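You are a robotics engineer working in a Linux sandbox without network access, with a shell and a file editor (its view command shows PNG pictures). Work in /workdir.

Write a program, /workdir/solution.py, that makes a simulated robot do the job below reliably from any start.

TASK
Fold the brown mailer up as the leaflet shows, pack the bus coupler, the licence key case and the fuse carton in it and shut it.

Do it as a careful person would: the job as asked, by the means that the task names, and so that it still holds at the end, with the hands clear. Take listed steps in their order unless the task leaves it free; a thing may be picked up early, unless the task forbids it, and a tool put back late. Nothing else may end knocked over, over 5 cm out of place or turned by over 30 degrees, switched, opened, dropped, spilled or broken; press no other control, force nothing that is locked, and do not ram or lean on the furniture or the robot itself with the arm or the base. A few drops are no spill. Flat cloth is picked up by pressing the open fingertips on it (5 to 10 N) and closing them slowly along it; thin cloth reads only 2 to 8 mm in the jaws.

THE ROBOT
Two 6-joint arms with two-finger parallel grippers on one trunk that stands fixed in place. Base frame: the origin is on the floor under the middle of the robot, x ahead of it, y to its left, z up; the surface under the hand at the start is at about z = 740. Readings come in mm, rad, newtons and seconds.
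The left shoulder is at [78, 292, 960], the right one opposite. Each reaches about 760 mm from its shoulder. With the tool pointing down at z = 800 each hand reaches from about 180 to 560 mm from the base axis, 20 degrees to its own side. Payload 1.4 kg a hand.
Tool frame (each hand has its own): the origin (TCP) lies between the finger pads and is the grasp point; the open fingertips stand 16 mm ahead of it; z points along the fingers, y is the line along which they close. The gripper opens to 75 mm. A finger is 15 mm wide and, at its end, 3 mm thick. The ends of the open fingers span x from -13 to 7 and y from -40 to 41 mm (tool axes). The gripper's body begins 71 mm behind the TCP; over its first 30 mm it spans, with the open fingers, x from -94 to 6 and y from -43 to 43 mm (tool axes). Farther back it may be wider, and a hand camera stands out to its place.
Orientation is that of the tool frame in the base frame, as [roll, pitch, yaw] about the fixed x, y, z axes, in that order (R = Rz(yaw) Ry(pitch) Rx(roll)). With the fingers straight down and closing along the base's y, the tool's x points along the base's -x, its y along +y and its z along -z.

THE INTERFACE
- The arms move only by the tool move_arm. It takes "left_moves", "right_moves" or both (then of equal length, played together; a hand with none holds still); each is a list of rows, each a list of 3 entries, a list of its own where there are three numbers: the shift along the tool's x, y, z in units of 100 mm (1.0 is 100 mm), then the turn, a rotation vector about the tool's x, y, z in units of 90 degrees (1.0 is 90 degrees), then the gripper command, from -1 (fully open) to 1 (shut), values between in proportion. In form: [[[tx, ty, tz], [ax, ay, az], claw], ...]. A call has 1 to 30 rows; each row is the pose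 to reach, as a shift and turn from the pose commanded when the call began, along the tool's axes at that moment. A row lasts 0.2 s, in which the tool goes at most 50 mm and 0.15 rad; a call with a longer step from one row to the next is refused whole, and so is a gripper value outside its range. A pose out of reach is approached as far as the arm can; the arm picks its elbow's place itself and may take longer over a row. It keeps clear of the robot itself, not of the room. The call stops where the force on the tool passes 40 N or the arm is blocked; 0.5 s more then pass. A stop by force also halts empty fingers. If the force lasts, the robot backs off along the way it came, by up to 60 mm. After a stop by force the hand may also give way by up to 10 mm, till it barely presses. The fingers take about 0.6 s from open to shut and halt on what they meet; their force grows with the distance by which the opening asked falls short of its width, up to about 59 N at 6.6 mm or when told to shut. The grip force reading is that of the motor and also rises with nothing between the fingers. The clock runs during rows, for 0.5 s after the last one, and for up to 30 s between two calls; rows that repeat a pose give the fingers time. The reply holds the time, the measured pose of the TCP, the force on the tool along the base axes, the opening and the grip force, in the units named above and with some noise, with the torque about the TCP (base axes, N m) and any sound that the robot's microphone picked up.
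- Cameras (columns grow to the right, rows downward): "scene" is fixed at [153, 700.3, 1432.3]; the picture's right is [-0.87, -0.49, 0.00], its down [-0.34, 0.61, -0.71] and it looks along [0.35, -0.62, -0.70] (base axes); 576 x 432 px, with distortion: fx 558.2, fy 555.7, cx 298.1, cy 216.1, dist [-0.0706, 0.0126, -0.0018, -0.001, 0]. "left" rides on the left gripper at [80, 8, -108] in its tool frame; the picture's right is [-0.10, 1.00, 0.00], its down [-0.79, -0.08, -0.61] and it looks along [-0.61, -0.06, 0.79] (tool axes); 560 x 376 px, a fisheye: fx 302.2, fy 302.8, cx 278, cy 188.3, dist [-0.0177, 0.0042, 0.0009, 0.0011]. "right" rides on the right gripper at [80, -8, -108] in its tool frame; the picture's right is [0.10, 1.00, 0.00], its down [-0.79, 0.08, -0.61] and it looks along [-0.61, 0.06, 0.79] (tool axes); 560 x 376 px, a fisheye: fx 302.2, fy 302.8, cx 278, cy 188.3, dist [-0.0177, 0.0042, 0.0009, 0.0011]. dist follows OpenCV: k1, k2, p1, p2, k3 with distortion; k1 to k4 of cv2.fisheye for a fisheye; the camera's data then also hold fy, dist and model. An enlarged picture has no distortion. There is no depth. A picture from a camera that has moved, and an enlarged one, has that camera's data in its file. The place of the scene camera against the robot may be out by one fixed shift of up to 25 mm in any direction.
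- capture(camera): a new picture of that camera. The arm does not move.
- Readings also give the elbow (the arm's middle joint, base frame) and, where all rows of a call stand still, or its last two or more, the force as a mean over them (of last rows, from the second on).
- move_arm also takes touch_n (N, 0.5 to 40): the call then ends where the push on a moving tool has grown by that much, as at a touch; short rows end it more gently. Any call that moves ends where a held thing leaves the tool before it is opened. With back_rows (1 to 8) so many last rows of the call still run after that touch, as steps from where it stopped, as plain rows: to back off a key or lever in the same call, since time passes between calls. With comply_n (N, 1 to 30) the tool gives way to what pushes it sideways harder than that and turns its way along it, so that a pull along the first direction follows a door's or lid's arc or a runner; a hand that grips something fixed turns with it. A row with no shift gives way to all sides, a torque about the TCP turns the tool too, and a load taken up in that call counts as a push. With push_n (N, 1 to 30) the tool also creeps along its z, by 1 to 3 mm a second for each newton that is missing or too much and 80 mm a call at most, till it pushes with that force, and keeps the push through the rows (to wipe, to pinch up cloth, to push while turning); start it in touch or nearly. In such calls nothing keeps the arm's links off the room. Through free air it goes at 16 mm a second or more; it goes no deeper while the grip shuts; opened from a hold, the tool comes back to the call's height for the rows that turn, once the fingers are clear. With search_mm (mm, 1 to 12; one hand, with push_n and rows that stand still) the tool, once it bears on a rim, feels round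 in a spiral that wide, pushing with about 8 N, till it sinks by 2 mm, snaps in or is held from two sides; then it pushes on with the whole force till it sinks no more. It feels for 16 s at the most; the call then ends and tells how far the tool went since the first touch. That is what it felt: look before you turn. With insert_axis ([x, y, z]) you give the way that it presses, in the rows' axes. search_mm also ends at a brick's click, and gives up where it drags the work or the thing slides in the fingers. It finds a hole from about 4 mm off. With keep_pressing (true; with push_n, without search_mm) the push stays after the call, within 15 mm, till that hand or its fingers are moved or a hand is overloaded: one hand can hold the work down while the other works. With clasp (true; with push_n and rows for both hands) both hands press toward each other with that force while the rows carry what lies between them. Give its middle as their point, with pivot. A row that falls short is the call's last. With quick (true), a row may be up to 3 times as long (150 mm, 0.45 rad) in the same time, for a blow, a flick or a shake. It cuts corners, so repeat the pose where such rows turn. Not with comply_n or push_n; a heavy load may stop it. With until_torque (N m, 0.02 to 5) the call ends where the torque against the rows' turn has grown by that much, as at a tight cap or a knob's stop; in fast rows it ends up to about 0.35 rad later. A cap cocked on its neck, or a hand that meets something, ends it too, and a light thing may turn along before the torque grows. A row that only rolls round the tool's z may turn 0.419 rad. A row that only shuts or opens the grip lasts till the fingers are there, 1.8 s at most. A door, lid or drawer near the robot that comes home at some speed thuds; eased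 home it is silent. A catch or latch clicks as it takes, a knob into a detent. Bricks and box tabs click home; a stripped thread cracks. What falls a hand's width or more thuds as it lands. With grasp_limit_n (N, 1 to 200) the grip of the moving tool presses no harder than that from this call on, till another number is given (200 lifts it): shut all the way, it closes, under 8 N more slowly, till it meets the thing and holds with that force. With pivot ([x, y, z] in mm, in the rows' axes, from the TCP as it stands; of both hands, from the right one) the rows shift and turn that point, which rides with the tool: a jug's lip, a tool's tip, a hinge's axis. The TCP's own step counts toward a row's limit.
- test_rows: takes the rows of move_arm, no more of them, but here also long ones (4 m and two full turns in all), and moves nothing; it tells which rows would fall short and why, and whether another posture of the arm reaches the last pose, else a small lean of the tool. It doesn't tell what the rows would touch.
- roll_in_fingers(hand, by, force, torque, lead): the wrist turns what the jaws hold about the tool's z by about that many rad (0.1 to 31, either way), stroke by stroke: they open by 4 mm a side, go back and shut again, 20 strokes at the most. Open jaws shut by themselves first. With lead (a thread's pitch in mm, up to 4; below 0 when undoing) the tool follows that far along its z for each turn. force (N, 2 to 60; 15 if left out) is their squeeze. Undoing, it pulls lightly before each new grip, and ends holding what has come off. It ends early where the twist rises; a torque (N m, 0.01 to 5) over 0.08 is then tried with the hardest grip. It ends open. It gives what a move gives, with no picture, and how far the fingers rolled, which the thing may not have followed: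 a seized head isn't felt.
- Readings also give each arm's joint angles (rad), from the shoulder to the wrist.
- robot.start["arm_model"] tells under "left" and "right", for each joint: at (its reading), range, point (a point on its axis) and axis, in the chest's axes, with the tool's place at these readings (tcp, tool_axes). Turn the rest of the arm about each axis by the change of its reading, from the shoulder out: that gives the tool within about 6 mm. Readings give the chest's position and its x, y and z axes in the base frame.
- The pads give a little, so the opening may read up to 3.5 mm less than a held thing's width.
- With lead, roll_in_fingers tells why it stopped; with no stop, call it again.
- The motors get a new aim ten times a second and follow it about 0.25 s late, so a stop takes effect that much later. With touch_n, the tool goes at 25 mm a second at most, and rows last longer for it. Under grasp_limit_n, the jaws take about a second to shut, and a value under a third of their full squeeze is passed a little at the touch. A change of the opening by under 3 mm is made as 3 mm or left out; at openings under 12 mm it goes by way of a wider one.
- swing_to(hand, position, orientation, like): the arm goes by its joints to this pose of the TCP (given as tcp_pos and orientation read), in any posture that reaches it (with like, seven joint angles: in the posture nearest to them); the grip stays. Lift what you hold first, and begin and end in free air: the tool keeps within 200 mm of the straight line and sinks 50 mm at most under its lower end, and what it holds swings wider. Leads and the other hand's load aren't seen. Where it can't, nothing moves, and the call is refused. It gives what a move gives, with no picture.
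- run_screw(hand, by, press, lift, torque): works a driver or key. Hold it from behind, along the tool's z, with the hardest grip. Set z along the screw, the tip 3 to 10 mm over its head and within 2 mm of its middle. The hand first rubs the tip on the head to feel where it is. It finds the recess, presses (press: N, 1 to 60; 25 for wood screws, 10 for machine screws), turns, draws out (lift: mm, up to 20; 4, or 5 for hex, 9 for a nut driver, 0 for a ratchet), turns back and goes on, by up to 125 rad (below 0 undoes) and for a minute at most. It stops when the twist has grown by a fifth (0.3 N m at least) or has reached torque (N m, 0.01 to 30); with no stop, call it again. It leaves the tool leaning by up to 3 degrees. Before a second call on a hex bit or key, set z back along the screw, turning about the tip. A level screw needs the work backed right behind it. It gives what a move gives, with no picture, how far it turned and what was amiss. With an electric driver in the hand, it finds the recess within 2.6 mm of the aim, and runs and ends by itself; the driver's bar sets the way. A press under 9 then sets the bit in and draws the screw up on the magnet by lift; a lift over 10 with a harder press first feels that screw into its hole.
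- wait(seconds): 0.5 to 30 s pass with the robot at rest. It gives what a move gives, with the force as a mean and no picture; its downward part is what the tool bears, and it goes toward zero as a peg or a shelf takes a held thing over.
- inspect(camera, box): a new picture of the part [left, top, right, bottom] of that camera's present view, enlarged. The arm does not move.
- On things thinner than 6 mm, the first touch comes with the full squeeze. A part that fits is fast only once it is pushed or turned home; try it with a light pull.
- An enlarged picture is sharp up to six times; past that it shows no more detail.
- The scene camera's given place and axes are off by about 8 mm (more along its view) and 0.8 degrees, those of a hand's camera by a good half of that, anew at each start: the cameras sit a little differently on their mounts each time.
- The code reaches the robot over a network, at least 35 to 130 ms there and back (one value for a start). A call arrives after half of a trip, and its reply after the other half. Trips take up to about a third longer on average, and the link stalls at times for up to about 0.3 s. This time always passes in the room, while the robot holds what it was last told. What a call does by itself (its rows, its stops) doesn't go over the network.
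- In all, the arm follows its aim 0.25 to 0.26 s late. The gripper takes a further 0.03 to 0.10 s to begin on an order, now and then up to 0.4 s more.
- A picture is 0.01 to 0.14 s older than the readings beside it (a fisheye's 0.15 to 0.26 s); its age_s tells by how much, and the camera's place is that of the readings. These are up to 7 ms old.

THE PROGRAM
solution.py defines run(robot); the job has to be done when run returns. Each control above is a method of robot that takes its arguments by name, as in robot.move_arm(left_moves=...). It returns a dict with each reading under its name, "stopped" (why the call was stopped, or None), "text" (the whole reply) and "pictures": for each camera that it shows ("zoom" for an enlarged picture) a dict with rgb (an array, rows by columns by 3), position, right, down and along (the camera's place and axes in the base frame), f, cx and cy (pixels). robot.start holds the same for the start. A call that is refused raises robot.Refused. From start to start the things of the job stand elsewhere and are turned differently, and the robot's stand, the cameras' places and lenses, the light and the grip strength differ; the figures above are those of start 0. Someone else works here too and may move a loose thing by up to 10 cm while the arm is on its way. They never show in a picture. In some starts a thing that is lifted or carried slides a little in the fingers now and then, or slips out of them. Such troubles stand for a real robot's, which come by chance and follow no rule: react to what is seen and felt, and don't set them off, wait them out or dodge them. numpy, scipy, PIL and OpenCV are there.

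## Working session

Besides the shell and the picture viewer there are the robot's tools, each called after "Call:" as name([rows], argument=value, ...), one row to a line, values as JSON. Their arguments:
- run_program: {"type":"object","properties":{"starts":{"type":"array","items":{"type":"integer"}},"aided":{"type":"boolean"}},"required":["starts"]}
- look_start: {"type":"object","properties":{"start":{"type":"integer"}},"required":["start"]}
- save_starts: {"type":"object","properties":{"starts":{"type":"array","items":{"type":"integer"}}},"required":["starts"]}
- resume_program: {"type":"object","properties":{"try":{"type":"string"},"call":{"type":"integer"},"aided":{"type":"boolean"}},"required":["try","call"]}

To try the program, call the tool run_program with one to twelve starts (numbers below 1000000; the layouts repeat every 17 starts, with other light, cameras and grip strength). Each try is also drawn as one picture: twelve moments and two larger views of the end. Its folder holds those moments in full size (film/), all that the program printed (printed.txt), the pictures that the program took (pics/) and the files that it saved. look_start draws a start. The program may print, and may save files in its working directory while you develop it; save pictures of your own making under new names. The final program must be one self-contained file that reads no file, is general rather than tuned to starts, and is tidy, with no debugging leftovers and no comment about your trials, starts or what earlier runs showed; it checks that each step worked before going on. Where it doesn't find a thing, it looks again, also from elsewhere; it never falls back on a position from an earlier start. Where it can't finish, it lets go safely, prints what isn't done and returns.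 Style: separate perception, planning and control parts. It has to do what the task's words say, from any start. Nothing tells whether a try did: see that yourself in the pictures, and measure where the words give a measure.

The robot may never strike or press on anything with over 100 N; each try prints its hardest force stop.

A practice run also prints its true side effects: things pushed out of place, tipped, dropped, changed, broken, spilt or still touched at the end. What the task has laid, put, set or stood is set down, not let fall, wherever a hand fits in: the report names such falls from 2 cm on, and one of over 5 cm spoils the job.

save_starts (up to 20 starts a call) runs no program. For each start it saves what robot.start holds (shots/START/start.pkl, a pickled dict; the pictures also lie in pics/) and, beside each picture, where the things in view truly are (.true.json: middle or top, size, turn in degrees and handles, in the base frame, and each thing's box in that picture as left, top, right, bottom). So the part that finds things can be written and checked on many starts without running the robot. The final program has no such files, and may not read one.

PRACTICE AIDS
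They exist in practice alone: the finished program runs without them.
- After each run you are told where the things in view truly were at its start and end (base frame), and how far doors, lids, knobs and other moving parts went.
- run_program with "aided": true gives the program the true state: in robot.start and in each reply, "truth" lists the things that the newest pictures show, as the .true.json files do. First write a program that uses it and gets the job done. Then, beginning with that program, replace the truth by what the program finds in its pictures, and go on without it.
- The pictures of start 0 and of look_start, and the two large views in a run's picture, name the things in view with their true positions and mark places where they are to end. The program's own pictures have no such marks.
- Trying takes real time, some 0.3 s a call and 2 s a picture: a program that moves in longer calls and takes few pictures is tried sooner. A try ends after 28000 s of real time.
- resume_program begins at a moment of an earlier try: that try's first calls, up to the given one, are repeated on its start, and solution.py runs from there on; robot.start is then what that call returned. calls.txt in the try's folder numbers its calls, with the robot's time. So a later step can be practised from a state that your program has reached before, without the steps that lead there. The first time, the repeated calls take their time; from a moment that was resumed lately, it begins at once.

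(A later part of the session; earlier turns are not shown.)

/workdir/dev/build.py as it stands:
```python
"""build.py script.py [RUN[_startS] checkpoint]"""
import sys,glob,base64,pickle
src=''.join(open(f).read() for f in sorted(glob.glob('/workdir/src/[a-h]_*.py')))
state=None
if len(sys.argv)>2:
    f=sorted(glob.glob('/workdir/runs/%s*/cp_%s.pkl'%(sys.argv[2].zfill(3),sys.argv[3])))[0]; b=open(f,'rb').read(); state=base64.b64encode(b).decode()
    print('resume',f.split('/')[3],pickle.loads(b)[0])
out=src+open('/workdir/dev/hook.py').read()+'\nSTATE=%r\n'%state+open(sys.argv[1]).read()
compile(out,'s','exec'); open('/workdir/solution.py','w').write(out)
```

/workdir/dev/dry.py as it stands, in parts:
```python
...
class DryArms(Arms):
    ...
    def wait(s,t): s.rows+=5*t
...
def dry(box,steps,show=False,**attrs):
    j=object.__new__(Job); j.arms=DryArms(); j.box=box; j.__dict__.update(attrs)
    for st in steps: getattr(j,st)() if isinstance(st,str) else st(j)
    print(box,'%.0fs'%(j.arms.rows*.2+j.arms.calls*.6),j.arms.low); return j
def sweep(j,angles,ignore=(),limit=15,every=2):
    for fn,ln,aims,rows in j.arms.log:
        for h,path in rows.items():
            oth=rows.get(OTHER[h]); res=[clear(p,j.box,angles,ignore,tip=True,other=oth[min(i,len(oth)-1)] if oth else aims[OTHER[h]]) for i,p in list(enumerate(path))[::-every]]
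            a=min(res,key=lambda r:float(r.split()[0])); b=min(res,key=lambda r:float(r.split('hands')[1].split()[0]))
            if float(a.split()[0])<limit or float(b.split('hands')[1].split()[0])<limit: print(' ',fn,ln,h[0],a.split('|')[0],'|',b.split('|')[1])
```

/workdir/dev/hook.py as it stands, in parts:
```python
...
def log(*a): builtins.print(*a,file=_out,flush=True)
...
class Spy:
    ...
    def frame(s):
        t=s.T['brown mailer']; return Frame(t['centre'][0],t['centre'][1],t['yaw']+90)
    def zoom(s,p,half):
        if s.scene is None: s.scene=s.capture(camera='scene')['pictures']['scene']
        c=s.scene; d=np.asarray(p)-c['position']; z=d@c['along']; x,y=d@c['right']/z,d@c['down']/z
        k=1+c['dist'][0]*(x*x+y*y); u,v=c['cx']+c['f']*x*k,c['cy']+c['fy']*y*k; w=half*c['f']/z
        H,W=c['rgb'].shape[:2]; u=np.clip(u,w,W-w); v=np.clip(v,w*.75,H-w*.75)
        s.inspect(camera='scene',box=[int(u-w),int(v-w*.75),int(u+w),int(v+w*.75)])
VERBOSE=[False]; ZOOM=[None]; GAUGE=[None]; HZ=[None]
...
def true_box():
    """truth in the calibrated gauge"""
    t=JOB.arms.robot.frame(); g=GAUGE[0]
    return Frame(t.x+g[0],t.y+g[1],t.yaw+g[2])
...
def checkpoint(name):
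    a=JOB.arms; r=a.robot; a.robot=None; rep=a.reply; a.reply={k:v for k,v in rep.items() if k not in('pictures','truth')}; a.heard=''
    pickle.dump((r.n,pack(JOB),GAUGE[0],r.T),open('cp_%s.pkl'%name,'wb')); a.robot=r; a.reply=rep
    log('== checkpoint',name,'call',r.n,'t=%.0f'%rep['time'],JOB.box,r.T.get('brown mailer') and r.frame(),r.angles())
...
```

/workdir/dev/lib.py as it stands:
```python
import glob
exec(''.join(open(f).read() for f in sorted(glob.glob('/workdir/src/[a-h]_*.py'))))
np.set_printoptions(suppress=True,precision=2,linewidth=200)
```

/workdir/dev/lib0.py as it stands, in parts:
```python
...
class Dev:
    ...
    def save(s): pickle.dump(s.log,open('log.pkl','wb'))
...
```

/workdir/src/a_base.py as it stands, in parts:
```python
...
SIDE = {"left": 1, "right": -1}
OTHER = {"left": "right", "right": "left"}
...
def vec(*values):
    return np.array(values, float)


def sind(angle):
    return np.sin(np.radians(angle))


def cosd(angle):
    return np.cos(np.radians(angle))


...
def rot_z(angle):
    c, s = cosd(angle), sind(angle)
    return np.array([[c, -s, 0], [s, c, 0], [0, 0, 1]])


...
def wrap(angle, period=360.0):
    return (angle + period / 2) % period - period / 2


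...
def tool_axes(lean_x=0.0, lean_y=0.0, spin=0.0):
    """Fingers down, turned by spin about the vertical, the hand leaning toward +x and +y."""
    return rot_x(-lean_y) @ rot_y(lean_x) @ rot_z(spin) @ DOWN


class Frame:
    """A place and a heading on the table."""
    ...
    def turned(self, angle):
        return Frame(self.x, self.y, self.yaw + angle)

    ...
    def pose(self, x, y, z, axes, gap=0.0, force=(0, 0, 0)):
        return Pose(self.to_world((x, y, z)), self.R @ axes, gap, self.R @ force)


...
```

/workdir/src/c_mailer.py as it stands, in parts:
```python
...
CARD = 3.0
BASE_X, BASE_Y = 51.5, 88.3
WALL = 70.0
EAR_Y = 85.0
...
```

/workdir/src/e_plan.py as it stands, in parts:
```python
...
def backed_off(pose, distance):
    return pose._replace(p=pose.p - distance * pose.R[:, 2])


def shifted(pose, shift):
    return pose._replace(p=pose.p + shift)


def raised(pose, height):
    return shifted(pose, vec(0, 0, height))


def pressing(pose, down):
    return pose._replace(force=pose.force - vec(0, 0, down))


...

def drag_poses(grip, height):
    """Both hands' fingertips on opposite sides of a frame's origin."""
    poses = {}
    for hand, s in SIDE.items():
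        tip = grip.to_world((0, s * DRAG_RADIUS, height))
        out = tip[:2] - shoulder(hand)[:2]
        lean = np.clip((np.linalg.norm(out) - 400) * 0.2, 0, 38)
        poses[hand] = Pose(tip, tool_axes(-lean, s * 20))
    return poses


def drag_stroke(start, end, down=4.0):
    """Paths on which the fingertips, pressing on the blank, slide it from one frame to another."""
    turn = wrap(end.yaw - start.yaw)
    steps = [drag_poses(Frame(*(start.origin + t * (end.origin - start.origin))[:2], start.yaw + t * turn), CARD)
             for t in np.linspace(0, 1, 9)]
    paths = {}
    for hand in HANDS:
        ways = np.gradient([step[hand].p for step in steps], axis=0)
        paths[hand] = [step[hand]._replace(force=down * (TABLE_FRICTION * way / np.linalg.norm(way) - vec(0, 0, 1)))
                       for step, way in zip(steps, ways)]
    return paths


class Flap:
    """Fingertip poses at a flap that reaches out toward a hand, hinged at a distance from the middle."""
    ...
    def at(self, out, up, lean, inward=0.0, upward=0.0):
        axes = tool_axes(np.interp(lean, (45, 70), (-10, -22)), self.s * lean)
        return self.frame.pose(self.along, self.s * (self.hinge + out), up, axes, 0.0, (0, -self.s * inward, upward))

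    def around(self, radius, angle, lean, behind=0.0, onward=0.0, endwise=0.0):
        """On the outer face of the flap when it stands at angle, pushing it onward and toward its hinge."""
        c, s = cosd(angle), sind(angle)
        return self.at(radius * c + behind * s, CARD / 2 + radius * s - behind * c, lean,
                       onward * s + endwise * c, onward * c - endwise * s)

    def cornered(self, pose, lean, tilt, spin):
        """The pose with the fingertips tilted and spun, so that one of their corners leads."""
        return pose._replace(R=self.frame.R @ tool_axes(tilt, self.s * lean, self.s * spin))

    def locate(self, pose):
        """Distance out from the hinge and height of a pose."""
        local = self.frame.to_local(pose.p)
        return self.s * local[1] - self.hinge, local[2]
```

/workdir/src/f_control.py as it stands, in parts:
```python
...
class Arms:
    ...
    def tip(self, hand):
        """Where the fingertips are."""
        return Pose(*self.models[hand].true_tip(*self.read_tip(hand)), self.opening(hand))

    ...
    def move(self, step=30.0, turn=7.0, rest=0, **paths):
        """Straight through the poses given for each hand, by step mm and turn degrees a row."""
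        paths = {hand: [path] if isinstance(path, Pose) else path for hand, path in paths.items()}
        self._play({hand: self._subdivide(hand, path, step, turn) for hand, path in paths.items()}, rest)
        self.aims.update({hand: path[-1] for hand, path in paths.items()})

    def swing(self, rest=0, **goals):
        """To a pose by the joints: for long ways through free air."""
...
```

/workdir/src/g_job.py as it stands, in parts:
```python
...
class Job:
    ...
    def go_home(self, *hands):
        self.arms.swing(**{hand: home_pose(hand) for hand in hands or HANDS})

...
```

Call:
resume_program(try="038_start4", call=108, aided=true)

```text
start 4: the program ran to its end; ended at 244 s after 20 calls; force stops 0; side effects: parcel box is still touched; parcel box front is still touched; picture: runs/046_start4/film.png
truly, at the start (base frame, mm): brown mailer middle [416.0, 20.0, 741.0], turned -101.0 degrees; bus coupler middle [386.0, -275.0, 748.0], turned 7.0 degrees; brown mailer inside top [420.0, 19.0, 743.0], turned -101.0 degrees; licence key case middle [608.0, -228.0, 748.0], turned -155.0 degrees; fuse carton middle [596.0, 397.0, 748.0], turned 22.0 degrees; brown mailer right front ear middle [311.0, -70.0, 741.0], turned to -0.0 degrees (shut 90.0, open 0.0); brown mailer right wall top middle [385.0, -140.0, 741.0], turned to -0.0 degrees (shut 90.0, open 0.0); brown mailer right inner wall middle [378.0, -177.0, 741.0], turned to -0.0 degrees (shut 90.0, open 0.0); brown mailer right outer wall middle [392.0, -102.0, 741.0], turned to -0.0 degrees (shut 90.0, open 0.0); brown mailer left front ear middle [353.0, 142.0, 741.0], turned to -0.0 degrees (shut 90.0, open 0.0); brown mailer front wall middle [331.0, 36.0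, 741.0], turned to 0.0 degrees (shut 90.0, open 0.0); brown mailer right back ear middle [479.0, -102.0, 741.0], turned to 0.0 degrees (shut 90.0, open 0.0); brown mailer left outer wall middle [440.0, 141.0, 741.0], turned to -0.0 degrees (shut 90.0, open 0.0); brown mailer left wall top middle [447.0, 180.0, 741.0], turned to -0.0 degrees (shut 90.0, open 0.0); brown mailer back wall middle [502.0, 3.0, 741.0], turned to -0.0 degrees (shut 90.0, open 0.0); brown mailer left inner wall middle [454.0, 217.0, 741.0], turned to -0.0 degrees (shut 90.0, open 0.0)
truly, at the end (base frame, mm): brown mailer middle [407.0, -3.0, 741.0], turned -6.0 degrees; bus coupler middle [386.0, -275.0, 748.0], turned 7.0 degrees; brown mailer inside top [407.0, 1.0, 743.0], turned -6.0 degrees; licence key case middle [608.0, -228.0, 748.0], turned -155.0 degrees; fuse carton middle [596.0, 397.0, 748.0], turned 22.0 degrees; brown mailer front wall middle [398.0, -89.0, 744.0], turned to 4.1 degrees (shut 90.0, open 0.0); brown mailer left outer wall middle [283.0, 9.0, 742.0], turned to 0.1 degrees (shut 90.0, open 0.0); brown mailer left back ear middle [305.0, 66.0, 775.0], turned to -6.9 degrees (shut 90.0, open 0.0); brown mailer back wall middle [412.0, 53.0, 777.0], turned to 81.7 degrees (shut 90.0, open 0.0); brown mailer right front ear middle [505.0, -99.0, 744.0], turned to 0.2 degrees (shut 90.0, open 0.0); brown mailer left wall top middle [244.0, 13.0, 742.0], turned to 0.0 degrees (shut 90.0, open 0.0); brown mailer left front ear middle [291.0, -78.0, 744.0], turned to 0.5 degrees (shut 90.0, open 0.0); brown mailer left lid wing middle [311.0, 74.0, 861.0], turned to 0.1 degrees (shut 90.0, open 0.0); brown mailer lid middle [413.0, 64.0, 861.0], turned to 1.4 degrees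 (shut 90.0, open 0.0); brown mailer left inner wall middle [207.0, 16.0, 742.0], turned to 0.0 degrees (shut 90.0, open 0.0); brown mailer right outer wall middle [530.0, -15.0, 742.0], turned to 0.0 degrees (shut 90.0, open 0.0)
truly, parts that move: brown mailer right front ear turns from 90 (shut) to 0 (open) degrees: -0 at the start, -0 to 0.2 on the way, 0.2 at the end; brown mailer right wall top turns from 90 (shut) to 0 (open) degrees: -0 at the start, -0 to -0 on the way, -0 at the end; brown mailer right inner wall turns from 90 (shut) to 0 (open) degrees: -0 at the start, -0 to -0 on the way, -0 at the end; brown mailer right outer wall turns from 90 (shut) to 0 (open) degrees: -0 at the start, -0 to -0 on the way, 0 at the end; brown mailer left front ear turns from 90 (shut) to 0 (open) degrees: -0 at the start, -0 to 0.5 on the way, 0.5 at the end; brown mailer front wall turns from 90 (shut) to 0 (open) degrees: 0 at the start, 0 to 4.1 on the way, 4.1 at the end; brown mailer right back ear turns from 90 (shut) to 0 (open) degrees: 0 at the start, -6.9 to 0 on the way, -6.9 at the end; brown mailer left outer wall turns from 90 (shut) to 0 (open) degrees: -0 at the start, -0 to 0.1 on the way, 0.1 at the end
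```

```bash
cd /workdir; cat runs/046_start4/out.txt | cut -c1-200; python3 - <<'EOF'
import glob
from PIL import Image
fs=sorted(glob.glob('runs/046_start4/pics/*zoom.png'))
im=Image.new('RGB',(1500,600))
for i,f in enumerate(fs): im.paste(Image.open(f).convert('RGB').resize((300,300),Image.LANCZOS),(i%5*300,i//5*300))
im.save('tmp/m.png')
EOF
```

```text
table [80.6 -1.5] 0.4 [ 0.   0.8 -4.9] [ 0.7  0.2 -0.2]
touch [71.8 -0.2] 0.4 [ 0.3  3.2 -2.7] [-0.5  0.3  0. ]
press [72.  -1.3] 0.3 [ 0.2  3.4 -6. ] [-0.2 -0.   0.1]
0 [71.8 -0. ] 0.4 [ 0.1  3.1 -0.6] [-0.4  0.   0. ]
3 [71.8  0.8] 1.0 [0.1 3.  0.3] [-0.2  0.1  0. ]
5 [71.7  2.5] 2.3 [0.2 3.  0.3] [-0.2  0.2  0. ]
7 [71.6  2.8] 2.6 [0.1 2.9 1.1] [-0.2  0.2  0. ]
9 [71.7  3.3] 2.9 [0.1 2.7 1.8] [-0.2  0.3  0. ]
11 [71.4  5. ] 4.1 [0.  2.6 2. ] [-0.2  0.2  0. ]
```

View /workdir/tmp/m.png

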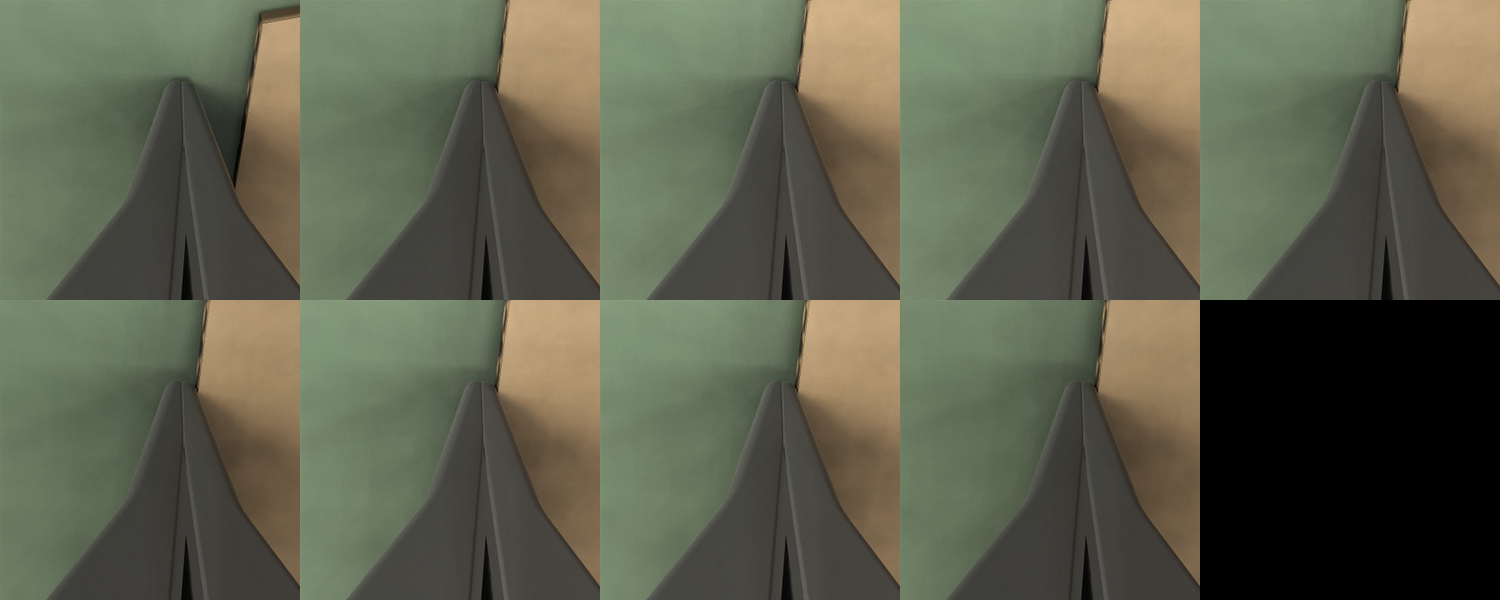

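```bash
cd /workdir/dev; cat > s3.py <<'EOF'
def script(job,spy):
    arms=job.arms; hand='right'; end=WALL; hold=arms.aims['left']
    def F(): return spy.T['brown mailer front wall']['now']
    def trial(mode,along,push=3.4,ax=(3,0,0)):
        flap = Flap("right", true_box().turned(-90), BASE_X, WALL,170,along)
        def loc(): return flap.locate(arms.tip(hand))
        def beside(out, up, inward=0.0, upward=0.0): return flap.cornered(flap.at(end + out, up, 3, inward, upward), *ax)
        arms.move(**{hand: beside(8, 12)})
        arms.move(step=8, **{hand: beside(8, -1, upward=-5)})
        t = loc()[1]
        if mode in 'AE': path=[beside(8,t,0,-2),beside(2,t,push,-2),beside(2,t,push,-6)]
        if mode in 'BD': path=[beside(8,t,0,-2),beside(2,t,push,-2),beside(2,t,.5,-2),beside(2,t,.5,-7),beside(2,t,push,-7)]
        if mode=='C': path=[beside(2,t,6.5,-5)]*3+[beside(2,t,push,-3)]
        arms.move(step=6, **{hand:path}); edge = loc()[0]; f0=F()
        P=lambda up: raised(flap.cornered(flap.around(edge, np.degrees(np.arcsin(up / end)), 0, 1.5, up*.04, push),*ax), t)
        if mode in 'DE':
            arms.move(step=3,**{hand:P(0)}); arms.move(step=2,**{hand:P(5)}); arms.move(step=2,**{hand:P(10)}); f1=F(); arms.move(step=2,**{hand:P(17)})
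        else: arms.move(step=6,**{hand:[P(z) for z in (0,4,8,10)]}); f1=F(); arms.move(step=6,**{hand:[P(14),P(17)]})
        out='(%.1f %.1f %.1f)'%(f0,f1,F())
        arms.move(turn=8.4,**{hand:[P(8),beside(12,8)]})
        return out
    arms.move(left=hold._replace(force=vec(0,0,-22)))
    for m in 'ABCDE': log(m,*[trial(m,a) for a in (26,34,22,30)])
EOF
python3 build.py s3.py 38 held
```

```text
resume 038_start4 108
```

Call:
resume_program(try="038_start4", call=108, aided=true)

```text
start 4: the program ran to its end; ended at 451 s after 137 calls; force stops 0; side effects: parcel box is still touched; picture: runs/047_start4/film.png
truly, at the start (base frame, mm): brown mailer middle [416.0, 20.0, 741.0], turned -101.0 degrees; bus coupler middle [386.0, -275.0, 748.0], turned 7.0 degrees; brown mailer inside top [420.0, 19.0, 743.0], turned -101.0 degrees; licence key case middle [608.0, -228.0, 748.0], turned -155.0 degrees; fuse carton middle [596.0, 397.0, 748.0], turned 22.0 degrees; brown mailer right front ear middle [311.0, -70.0, 741.0], turned to -0.0 degrees (shut 90.0, open 0.0); brown mailer right wall top middle [385.0, -140.0, 741.0], turned to -0.0 degrees (shut 90.0, open 0.0); brown mailer right inner wall middle [378.0, -177.0, 741.0], turned to -0.0 degrees (shut 90.0, open 0.0); brown mailer right outer wall middle [392.0, -102.0, 741.0], turned to -0.0 degrees (shut 90.0, open 0.0); brown mailer left front ear middle [353.0, 142.0, 741.0], turned to -0.0 degrees (shut 90.0, open 0.0); brown mailer front wall middle [331.0, 36.0, 741.0], turned to 0.0 degrees (shut 90.0, open 0.0); brown mailer right back ear middle [479.0, -102.0, 741.0], turned to 0.0 degrees (shut 90.0, open 0.0); brown mailer left outer wall middle [440.0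, 141.0, 741.0], turned to -0.0 degrees (shut 90.0, open 0.0); brown mailer left wall top middle [447.0, 180.0, 741.0], turned to -0.0 degrees (shut 90.0, open 0.0); brown mailer back wall middle [502.0, 3.0, 741.0], turned to -0.0 degrees (shut 90.0, open 0.0); brown mailer left inner wall middle [454.0, 217.0, 741.0], turned to -0.0 degrees (shut 90.0, open 0.0)
truly, at the end (base frame, mm): brown mailer middle [407.0, 0.0, 741.0], turned -4.0 degrees; bus coupler middle [386.0, -275.0, 748.0], turned 7.0 degrees; brown mailer inside top [407.0, 4.0, 743.0], turned -4.0 degrees; licence key case middle [608.0, -228.0, 748.0], turned -155.0 degrees; fuse carton middle [596.0, 397.0, 748.0], turned 22.0 degrees; brown mailer front wall middle [401.0, -86.0, 742.0], turned to 0.4 degrees (shut 90.0, open 0.0); brown mailer left outer wall middle [283.0, 9.0, 742.0], turned to 0.1 degrees (shut 90.0, open 0.0); brown mailer left back ear middle [304.0, 67.0, 775.0], turned to -6.6 degrees (shut 90.0, open 0.0); brown mailer back wall middle [411.0, 57.0, 777.0], turned to 80.8 degrees (shut 90.0, open 0.0); brown mailer right front ear middle [508.0, -93.0, 742.0], turned to 0.2 degrees (shut 90.0, open 0.0); brown mailer left wall top middle [244.0, 12.0, 742.0], turned to -0.0 degrees (shut 90.0, open 0.0); brown mailer left front ear middle [293.0, -77.0, 742.0], turned to 0.4 degrees (shut 90.0, open 0.0); brown mailer left lid wing middle [309.0, 77.0, 860.0], turned to 0.1 degrees (shut 90.0, open 0.0); brown mailer lid middle [412.0, 70.0, 861.0], turned to 1.5 degrees (shut 90.0, open 0.0); brown mailer left inner wall middle [207.0, 15.0, 742.0], turned to -0.0 degrees (shut 90.0, open 0.0); brown mailer right outer wall middle [530.0, -9.0, 742.0], turned to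 0.1 degrees (shut 90.0, open 0.0)
truly, parts that move: brown mailer right front ear turns from 90 (shut) to 0 (open) degrees: -0 at the start, -0 to 0.2 on the way, 0.2 at the end; brown mailer right wall top turns from 90 (shut) to 0 (open) degrees: -0 at the start, -0 to -0 on the way, -0 at the end; brown mailer right inner wall turns from 90 (shut) to 0 (open) degrees: -0 at the start, -0 to -0 on the way, -0 at the end; brown mailer right outer wall turns from 90 (shut) to 0 (open) degrees: -0 at the start, -0 to 0.1 on the way, 0.1 at the end; brown mailer left front ear turns from 90 (shut) to 0 (open) degrees: -0 at the start, -0 to 0.5 on the way, 0.4 at the end; brown mailer front wall turns from 90 (shut) to 0 (open) degrees: 0 at the start, 0 to 3.9 on the way, 0.4 at the end; brown mailer right back ear turns from 90 (shut) to 0 (open) degrees: 0 at the start, -6.9 to 0 on the way, -6.9 at the end; brown mailer left outer wall turns from 90 (shut) to 0 (open) degrees: -0 at the start, -0 to 0.1 on the way, 0.1 at the end
```

```bash
cd /workdir; cat runs/047_start4/out.txt | cut -c1-200
```

```text
A (0.3 3.1 0.5) (0.5 2.6 0.6) (0.5 3.5 0.4) (0.3 3.1 0.6)
B (0.4 3.8 0.4) (0.3 2.5 0.4) (0.3 3.2 0.4) (0.3 2.0 0.3)
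C (0.3 3.0 0.5) (0.5 2.7 0.5) (0.4 3.2 0.3) (0.3 2.5 0.5)
D (0.2 3.1 0.5) (0.4 2.4 0.5) (0.4 3.2 0.6) (0.5 2.6 0.4)
E (0.3 2.8 0.4) (0.4 3.2 0.5) (0.4 3.9 0.5) (0.3 2.7 0.4)
```

```bash
cd /workdir
python3 - <<'EOF'
s=open('src/g_job.py').read()
s+='''
    def turn_ahead(self, goal):
        """The left hand takes the standing front wall and slides the mailer to a frame."""
        arms, start = self.arms, self.box

        def at_wall(frame, x, z, gap, down=0.0):
            return frame.pose(x, 0, z, rot_z(-90) @ tool_axes(-8), gap, (0, 0, -down))

        arms.move(left=[at_wall(start, -68, 110, 60), at_wall(start, -68, 42, 60)])
        arms.move(step=4, left=at_wall(start, -53, 42, 0), rest=2)
        way = [between(start, goal, t) for t in np.linspace(0, 1, 13)]
        arms.move(turn=4, left=[at_wall(frame, -53, 42, 0, 2) for frame in way])
        arms.move(step=4, left=[at_wall(goal, -53, 42, 0), at_wall(goal, -62, 42, 45)], rest=2)
        arms.move(left=at_wall(goal, -62, 110, 45))
        self.box = goal

    def hold_base(self, hand, down=20):
        hold = self.box.pose(-15, SIDE[hand] * 25, CARD, tool_axes(-25, SIDE[hand] * 10))
        self.arms.swing(**{hand: self.box.pose(-50, SIDE[hand] * 150, 160, tool_axes(-25, SIDE[hand] * 10))})
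        self.arms.move(**{hand: [raised(shifted(hold, -25 * self.box.R[:, 0]), 110), raised(hold, 12)]})
        self.arms.move(step=10, **{hand: [hold, pressing(hold, down)]})

    def leave_base(self, hand):
        tip = self.arms.tip(hand)
        self.arms.move(step=15, **{hand: [tip, raised(tip, 12)]})
        self.arms.move(**{hand: [raised(shifted(tip, -25 * self.box.R[:, 0]), 110),
                                 self.box.pose(-50, SIDE[hand] * 150, 160, tool_axes(-25, SIDE[hand] * 10))]})

    def fold_ear(self, hand, end, wall_angle, top=140):
        arms, ear = self.arms, Ear(hand, self.box, end, wall_angle)
        outside = shifted(ear.behind(-20), 60 * SIDE[hand] * self.box.R[:, 1])
        arms.swing(**{hand: raised(outside, 70)})
        arms.move(**{hand: [outside, ear.behind(-20)]})
        arms.move(step=10, **{hand: [ear.behind(a, np.interp(a, (0, 30, 140), (0, 1.2, 2.4))) for a in range(-20, top + 1, 10)]})
        arms.wait(3)
        arms.move(step=10, **{hand: [ear.behind(a, np.interp(a, (80, 140), (0, 2.4))) for a in range(top, 59, -10)]})
        arms.move(**{hand: backed_off(ear.behind(60), 70)})
'''
open('src/g_job.py','w').write(s)
s=open('src/e_plan.py').read()
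s=s.replace('''def drag_poses(''','''def between(start, end, share):
    return Frame(*(start.origin + share * (end.origin - start.origin))[:2], start.yaw + share * wrap(end.yaw - start.yaw))


def drag_poses(''')
s=s.replace('''    turn = wrap(end.yaw - start.yaw)
    steps = [drag_poses(Frame(*(start.origin + t * (end.origin - start.origin))[:2], start.yaw + t * turn), CARD)
             for t in np.linspace(0, 1, 9)]
''','''    steps = [drag_poses(between(start, end, t), CARD) for t in np.linspace(0, 1, 9)]
''')
s+='''

class Ear:
    """Fingertip poses low on the outer face of an ear; end is 1 for the back wall and -1 for the front wall."""
    RADIUS, HEIGHT = 35.0, 9.0

    def __init__(self, hand, box, end, wall_angle):
        self.box, self.s = box, SIDE[hand]
        self.inward = vec(-end * sind(wall_angle), 0, cosd(wall_angle))
        self.foot = vec(end * BASE_X, self.s * EAR_Y, CARD / 2) + self.HEIGHT * vec(end * cosd(wall_angle), 0, sind(wall_angle))
        self.axes = tool_axes(-16, self.s * 50)

    def behind(self, angle, force=0.0):
        side = vec(0, self.s, 0)
        along, onward = cosd(angle) * side + sind(angle) * self.inward, cosd(angle) * self.inward - sind(angle) * side
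        clearance = CARD / 2 + 2 + 6 * abs(cosd(angle))
        return self.box.pose(*(self.foot + self.RADIUS * along - clearance * onward + vec(0, 0, 3)), self.axes, 0.0, force * onward)
'''
open('src/e_plan.py','w').write(s)
EOF
cd dev; cat > t1.py <<'EOF'
exec(open('dry.py').read())
def pre(j): j.arms.aims['left']=j.box.turned(-90).pose(-25,0,100,tool_axes(-8))
for x in (350,450):
    j=dry(Frame(x,10,95),[pre,lambda j:j.turn_ahead(Frame(x,0,0))])
    j=dry(Frame(x,0,0),[lambda j:j.hold_base('left'),lambda j:j.fold_ear('right',-1,79),lambda j:j.fold_ear('right',1,69),lambda j:j.leave_base('left')])
sweep(j,dict(back=80,front=80),('ear',))
EOF
python3 t1.py
cat > s2.py <<'EOF'
def script(job,spy):
    VERBOSE[0]=True; arms=job.arms; job.box=true_box(); work=job.box.turned(-90)
    wall = Flap("right", work, BASE_X, WALL, 2 * EAR_Y, along=-20)
    arms.move(right=[wall.at(130, 130, 20)]); job.go_home("right")
    tip=arms.tip('left'); arms.move(step=15,left=[tip,raised(tip,12)]); arms.move(left=work.pose(-20,0,100,tool_axes(-8)))
    job.turn_ahead(Frame(400,0,0)); job.go_home('left'); checkpoint('ahead'); job.box=true_box()
    A=lambda n: spy.T['brown mailer %s wall'%n]['now']
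    for hand in ('right','left'):
        job.hold_base(OTHER[hand])
        ZOOM[0]=((0,0,40),170,60) if hand=='left' else None
        job.fold_ear(hand,-1,A('front')); job.fold_ear(hand,1,A('back')); job.go_home(hand)
        if hand=='right': job.leave_base('left')
    checkpoint('ears')
EOF
python3 build.py s2.py 43 creased
```

```text
(350.0, 10.0, 95.0 deg) 12s {}
(350.0, 0.0, 0.0 deg) 41s {('hold_base', 942, 'left'): (np.float64(0.79), 179), ('fold_ear', 954, 'right'): (np.float64(0.35), 165), ('fold_ear', 955, 'right'): (np.float64(0.28), 165), ('fold_ear', 956, 'right'): (np.float64(0.28), 165), ('leave_base', 948, 'left'): (np.float64(0.79), 179)}
(450.0, 10.0, 95.0 deg) 12s {('turn_ahead', 931, 'left'): (np.float64(-0.24), 344), ('turn_ahead', 932, 'left'): (np.float64(-0.09), 358), ('turn_ahead', 934, 'left'): (np.float64(0.01), 347)}
(450.0, 0.0, 0.0 deg) 41s {}
  hold_base 942 l   12 tip-base table 25  |  hands 299 body-body
  hold_base 943 l   -1 body-front table -41  |  hands 330 body-body
  fold_ear 955 r   13 tip-right outer table 14  |  hands 132 tip-body
  fold_ear 956 r    5 finger30-front table 22  |  hands 77 tip-finger42
  fold_ear 958 r    5 finger30-front table 22  |  hands 77 tip-finger42
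  fold_ear 956 r   -1 finger60-right wing table 34  |  hands 90 tip-finger36
  fold_ear 958 r   -0 body-right wing table 32  |  hands 90 tip-finger36
  leave_base 947 l   -1 tip-base table 3  |  hands 164 body-tip
resume 043_start4 156
```

```bash
cd /workdir; sed -i 's/rot_z(-90) @ tool_axes(-8), gap/rot_z(-90) @ tool_axes(-24), gap/' src/g_job.py; sed -i 's/self.axes = tool_axes(-16, self.s \* 50)/self.axes = tool_axes(-32, self.s * 58) if end > 0 else tool_axes(-20, self.s * 50)/' src/e_plan.py; cd dev; sed -i "s/job.fold_ear(hand,-1,A('front')); job.fold_ear(hand,1,A('back'))/job.fold_ear(hand,1,A('back')); job.fold_ear(hand,-1,A('front'))/" s2.py; cat > t1.py <<'EOF'
exec(open('dry.py').read())
def pre(j): j.arms.aims['left']=j.box.turned(-90).pose(-25,0,100,tool_axes(-8))
for x in (350,450):
    j=dry(Frame(x,10,95),[pre,lambda j:j.turn_ahead(Frame(405,0,0))])
j=dry(Frame(405,0,0),[lambda j:j.hold_base('left'),lambda j:j.fold_ear('right',1,80),lambda j:j.fold_ear('right',-1,80),lambda j:j.leave_base('left')])
sweep(j,dict(back=80,front=80),('ear',))
EOF
python3 t1.py; python3 build.py s2.py 43 creased
```

```text
(350.0, 10.0, 95.0 deg) 13s {}
(450.0, 10.0, 95.0 deg) 13s {}
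(405.0, 0.0, 0.0 deg) 42s {}
  hold_base 942 l   11 tip-base table 25  |  hands 299 body-body
  hold_base 943 l   -1 finger72-front table -34  |  hands 325 body-body
  fold_ear 955 r    9 body-right inner table 12  |  hands 137 cam-body
  fold_ear 956 r    6 finger60-right wing table 22  |  hands 89 tip-finger21
  fold_ear 958 r    6 finger60-right wing table 22  |  hands 89 tip-finger21
  fold_ear 955 r   13 tip-right outer table 14  |  hands 132 tip-body
  fold_ear 956 r    3 finger54-front table 21  |  hands 77 tip-finger42
  fold_ear 958 r    3 finger54-front table 21  |  hands 77 tip-finger42
  leave_base 947 l   -1 tip-base table 4  |  hands 155 body-tip
resume 043_start4 156
```

Call:
resume_program(try="043_start4", call=156, aided=true)

```text
start 4: the program ran to its end; ended at 545 s after 53 calls; force stops 0; side effects: parcel box is still touched; picture: runs/048_start4/film.png
truly, at the start (base frame, mm): brown mailer middle [416.0, 20.0, 741.0], turned -101.0 degrees; bus coupler middle [386.0, -275.0, 748.0], turned 7.0 degrees; brown mailer inside top [420.0, 19.0, 743.0], turned -101.0 degrees; licence key case middle [608.0, -228.0, 748.0], turned -155.0 degrees; fuse carton middle [596.0, 397.0, 748.0], turned 22.0 degrees; brown mailer right front ear middle [311.0, -70.0, 741.0], turned to -0.0 degrees (shut 90.0, open 0.0); brown mailer right wall top middle [385.0, -140.0, 741.0], turned to -0.0 degrees (shut 90.0, open 0.0); brown mailer right inner wall middle [378.0, -177.0, 741.0], turned to -0.0 degrees (shut 90.0, open 0.0); brown mailer right outer wall middle [392.0, -102.0, 741.0], turned to -0.0 degrees (shut 90.0, open 0.0); brown mailer left front ear middle [353.0, 142.0, 741.0], turned to -0.0 degrees (shut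 90.0, open 0.0); brown mailer front wall middle [331.0, 36.0, 741.0], turned to 0.0 degrees (shut 90.0, open 0.0); brown mailer right back ear middle [479.0, -102.0, 741.0], turned to 0.0 degrees (shut 90.0, open 0.0); brown mailer left outer wall middle [440.0, 141.0, 741.0], turned to -0.0 degrees (shut 90.0, open 0.0); brown mailer left wall top middle [447.0, 180.0, 741.0], turned to -0.0 degrees (shut 90.0, open 0.0); brown mailer back wall middle [502.0, 3.0, 741.0], turned to -0.0 degrees (shut 90.0, open 0.0); brown mailer left inner wall middle [454.0, 217.0, 741.0], turned to -0.0 degrees (shut 90.0, open 0.0)
truly, at the end (base frame, mm): brown mailer middle [405.0, 2.0, 741.0], turned -90.0 degrees; bus coupler middle [386.0, -275.0, 748.0], turned 7.0 degrees; licence key case middle [608.0, -228.0, 748.0], turned -155.0 degrees; fuse carton middle [596.0, 397.0, 748.0], turned 22.0 degrees; brown mailer front wall middle [342.0, 1.0, 775.0], turned to 72.0 degrees (shut 90.0, open 0.0); brown mailer right front ear middle [365.0, -87.0, 781.0], turned to 82.4 degrees (shut 90.0, open 0.0); brown mailer back wall middle [473.0, 2.0, 773.0], turned to 62.9 degrees (shut 90.0, open 0.0); brown mailer right back ear middle [453.0, -89.0, 782.0], turned to 74.3 degrees (shut 90.0, open 0.0); brown mailer right outer wall middle [406.0, -122.0, 742.0], turned to 0.3 degrees (shut 90.0, open 0.0); brown mailer left front ear middle [364.0, 90.0, 781.0], turned to 80.2 degrees (shut 90.0, open 0.0); brown mailer left back ear middle [452.0, 93.0, 782.0], turned to 74.7 degrees (shut 90.0, open 0.0); brown mailer right wall top middle [406.0, -161.0, 742.0], turned to -0.0 degrees (shut 90.0, open 0.0); brown mailer left outer wall middle [404.0, 126.0, 742.0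], turned to 0.0 degrees (shut 90.0, open 0.0); brown mailer lid middle [510.0, 2.0, 850.0], turned to 1.5 degrees (shut 90.0, open 0.0); brown mailer right lid wing middle [511.0, -101.0, 849.0], turned to -0.6 degrees (shut 90.0, open 0.0); brown mailer right inner wall middle [406.0, -199.0, 742.0], turned to -0.0 degrees (shut 90.0, open 0.0)
truly, parts that move: brown mailer right front ear turns from 90 (shut) to 0 (open) degrees: -0 at the start, -0 to 144.2 on the way, 82.4 at the end; brown mailer right wall top turns from 90 (shut) to 0 (open) degrees: -0 at the start, -0 to -0 on the way, -0 at the end; brown mailer right inner wall turns from 90 (shut) to 0 (open) degrees: -0 at the start, -0 to -0 on the way, -0 at the end; brown mailer right outer wall turns from 90 (shut) to 0 (open) degrees: -0 at the start, -0 to 0.8 on the way, 0.3 at the end; brown mailer left front ear turns from 90 (shut) to 0 (open) degrees: -0 at the start, -0 to 140.4 on the way, 80.2 at the end; brown mailer front wall turns from 90 (shut) to 0 (open) degrees: 0 at the start, 0 to 133.6 on the way, 72 at the end; brown mailer right back ear turns from 90 (shut) to 0 (open) degrees: 0 at the start, -7 to 130.9 on the way, 74.3 at the end; brown mailer left outer wall turns from 90 (shut) to 0 (open) degrees: -0 at the start, -0 to 0.1 on the way, 0 at the end
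```

```bash
cd /workdir; cat runs/048_start4/out.txt | grep -v ' 23[0-9]\] d' | cut -c1-150
```

```text
157 r [-180   21  128] d[ 2  1 -2] F[-0.8 -0.2  1.1] | B=69 F=79 lbe=-7 rbe=-7 | [ 0 -4  1] 1
159 l [18 32  8] d[ 3  3 -4] F[ 0.1 -0.1  1.7] | B=69 F=79 lbe=-7 rbe=-7 | [ 0 -4  1] 1
160 l [ 3 20 97] d[ 3  0 -3] F[-0.1  0.2  1.2] | B=69 F=79 lbe=-7 rbe=-7 | [ 0 -4  1] 1
161 l [-69  -1  47] d[-1 -1  5] F[-0.1 -0.4 -1.6] g60/60 | B=69 F=79 lbe=-7 rbe=-7 | [ 0 -4  1] 1
162 l [-52   1  41] d[ 1  1 -1] F[-0.2 -0.1  0.3] g0/2 | B=69 F=88 lbe=-7 rbe=-7 | [-1 -5  3] 1 tilt 1
164 l [-19  59  39] d[ 2  0 -3] F[-0.1  0.4 -0.8] g0/2 | B=71 F=89 lbe=-7 rbe=-7 | [-26   2   3] -95 tilt 1
165 l [-20  67  41] d[ 0 -1 -1] F[-0.1 -0.1  0.1] g45/45 | B=71 F=79 lbe=-7 rbe=-7 | [-26   1   1] -96
166 l [-19  68 108] d[ 1  0 -2] F[ 0.1 -0.   0.6] g45/45 | B=71 F=79 lbe=-7 | [-26   1   1] -96
== checkpoint ahead call 167 t=456 (400.0, 0.0, 0.0 deg) (405.0, 2.0, 0.0 deg) 
168 l [-49 149 164] d[ 1 -1  4] F[ 1.3 -0.6 -2.6] | B=71 F=79 lbe=-7 | [4 0 1] 1
169 l [-15  24  19] d[ 0 -1  4] F[ 1.  -1.  -2.5] | B=71 F=79 lbe=-7 rbe=-7 | [4 0 1] 1
170 l [-20  26   2] d[-5  1 -1] F[  0.1  -0.6 -20.4] | B=71 F=79 lbe=-7 rbe=-7 | [4 0 1] 1
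171 r [  75 -178   76] d[ 1 -3  0] F[ 0.9  1.6 -0.5] | B=71 F=79 lbe=-7 rbe=-7 | [4 0 1] 1
172 r [  79 -120    7] d[ 5 -6  1] F[ 0.2  2.  -0.3] | B=71 F=79 lbe=-7 rbe=-7 | [4 0 1] 1
173 r [ 32 -66  27] d[ 5 -2  5] F[ 2.1  3.5 -1.7] | B=65 F=79 lbe=-7 rbe=131 | [4 0 1] 1
175 r [  29 -108   22] d[0 0 0] F[ 0.1  0.1 -0.1] | B=65 F=79 lbe=-7 rbe=74 | [4 0 1] 2
176 r [ -10 -157   53] d[-2  1  0] F[-0.2 -0.3  0.2] | B=65 F=79 lbe=-7 rbe=74 | [4 0 1] 2
177 r [ -73 -175   80] d[0 0 0] F[0.1 0.3 0. ] | B=65 F=79 lbe=-7 rbe=74 | [4 0 1] 2
178 r [ -71 -116    9] d[ 2 -1 -1] F[0.2 0.3 0. ] | B=65 F=79 lbe=-7 rbe=74 rfe=4 | [4 0 1] 2
179 r [-31 -60  18] d[-6  3  0] F[-1.3 -0.1  0.3] | B=65 F=74 lbe=-7 rbe=74 rfe=144 | [4 0 1] 2
181 r [ -28 -108   17] d[-1  0 -2] F[-0.1 -1.1  1. ] | B=65 F=74 lbe=-7 rbe=74 rfe=82 | [4 0 1] 2
182 r [ -52 -158   61] d[-1  1  0] F[0.4 0.1 0.1] | B=65 F=74 lbe=-7 rbe=74 rfe=82 | [4 0 1] 2
184 l [-22  27  10] d[-1  1 -4] F[-0.3  0.4  1.9] | B=65 F=74 lbe=-7 rbe=74 rfe=82 | [4 0 1] 2
185 l [-46 149 160] d[ 4 -1  0] F[-0.6  0.5  1.1] | B=65 F=74 lbe=-7 rfe=82 | [4 0 1] 2
186 r [ -50 -149  163] d[0 1 3] F[ 0.9  0.6 -1.7] | rbe=74 rfe=82 | [4 0 1] 2
187 r [-18 -24  15] d[-3  1  0] F[ 0.2  0.3 -0.2] | B=65 F=74 lbe=-7 rbe=74 rfe=82 | [4 0 1] 2
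188 r [-21 -27   1] d[-6 -2 -2] F[  1.    1.  -20.4] | B=65 F=74 lbe=-7 rbe=74 rfe=82 | [4 0 1] 2
189 l [ 76 173  76] d[ 2 -2  2] F[-0.9  1.   0.4] | B=66 F=74 lbe=-7 rbe=74 rfe=82 | [4 0 1] 2
190 l [ 80 120   6] d[6 6 2] F[ 0.4 -2.2 -0.6] | B=66 F=74 lbe=-7 rbe=74 rfe=82 | [4 0 1] 1
193 l [34 65 27] d[5 2 3] F[ 1.5 -2.3 -1. ] | B=63 F=74 lbe=131 rbe=74 rfe=82 | [4 0 1] 1
196 l [ 31 107  26] d[ 0 -1  2] F[-0.4  0.3  0.1] | B=63 F=74 lbe=75 rbe=74 rfe=82 | [4 0 1] 1
198 l [ -5 158  55] d[ 1 -1  0] F[-0.8  1.3  0.8] | B=63 F=74 lbe=75 rbe=74 rfe=82 | [4 0 1] 1
200 l [-73 175  78] d[0 0 0] F[ 0.5 -0.3 -0.2] | B=63 F=74 lbe=75 rbe=74 rfe=82 | [4 0 1] 1
201 l [-72 119   9] d[2 4 1] F[ 1.7 -5.1 -3. ] | B=63 F=74 lbe=75 lfe=4 rbe=74 rfe=82 | [4 0 1] 1
203 l [-33  62  21] d[-7 -2 -1] F[-0.7 -1.6 -0.8] | B=63 F=72 lbe=75 lfe=140 rbe=74 rfe=82 | [4 0 1] 1
206 l [-26 107  21] d[ 2 -1  0] F[0.1 0.6 0.9] | B=63 F=72 lbe=75 lfe=80 rbe=74 rfe=82 | [4 0 1] 1
208 l [-50 157  64] d[ 2 -1  1] F[-0.3  0.9  0.9] | B=63 F=72 lbe=75 lfe=80 rbe=74 rfe=82 | [4 0 1] 1
== checkpoint ears call 209 t=545 (401.1, 1.6, -0.6 deg) (405.0, 2.0, 0.0 deg) B=63 F=72 lbe=75 lfe=80 rbe=74 rfe=82
```

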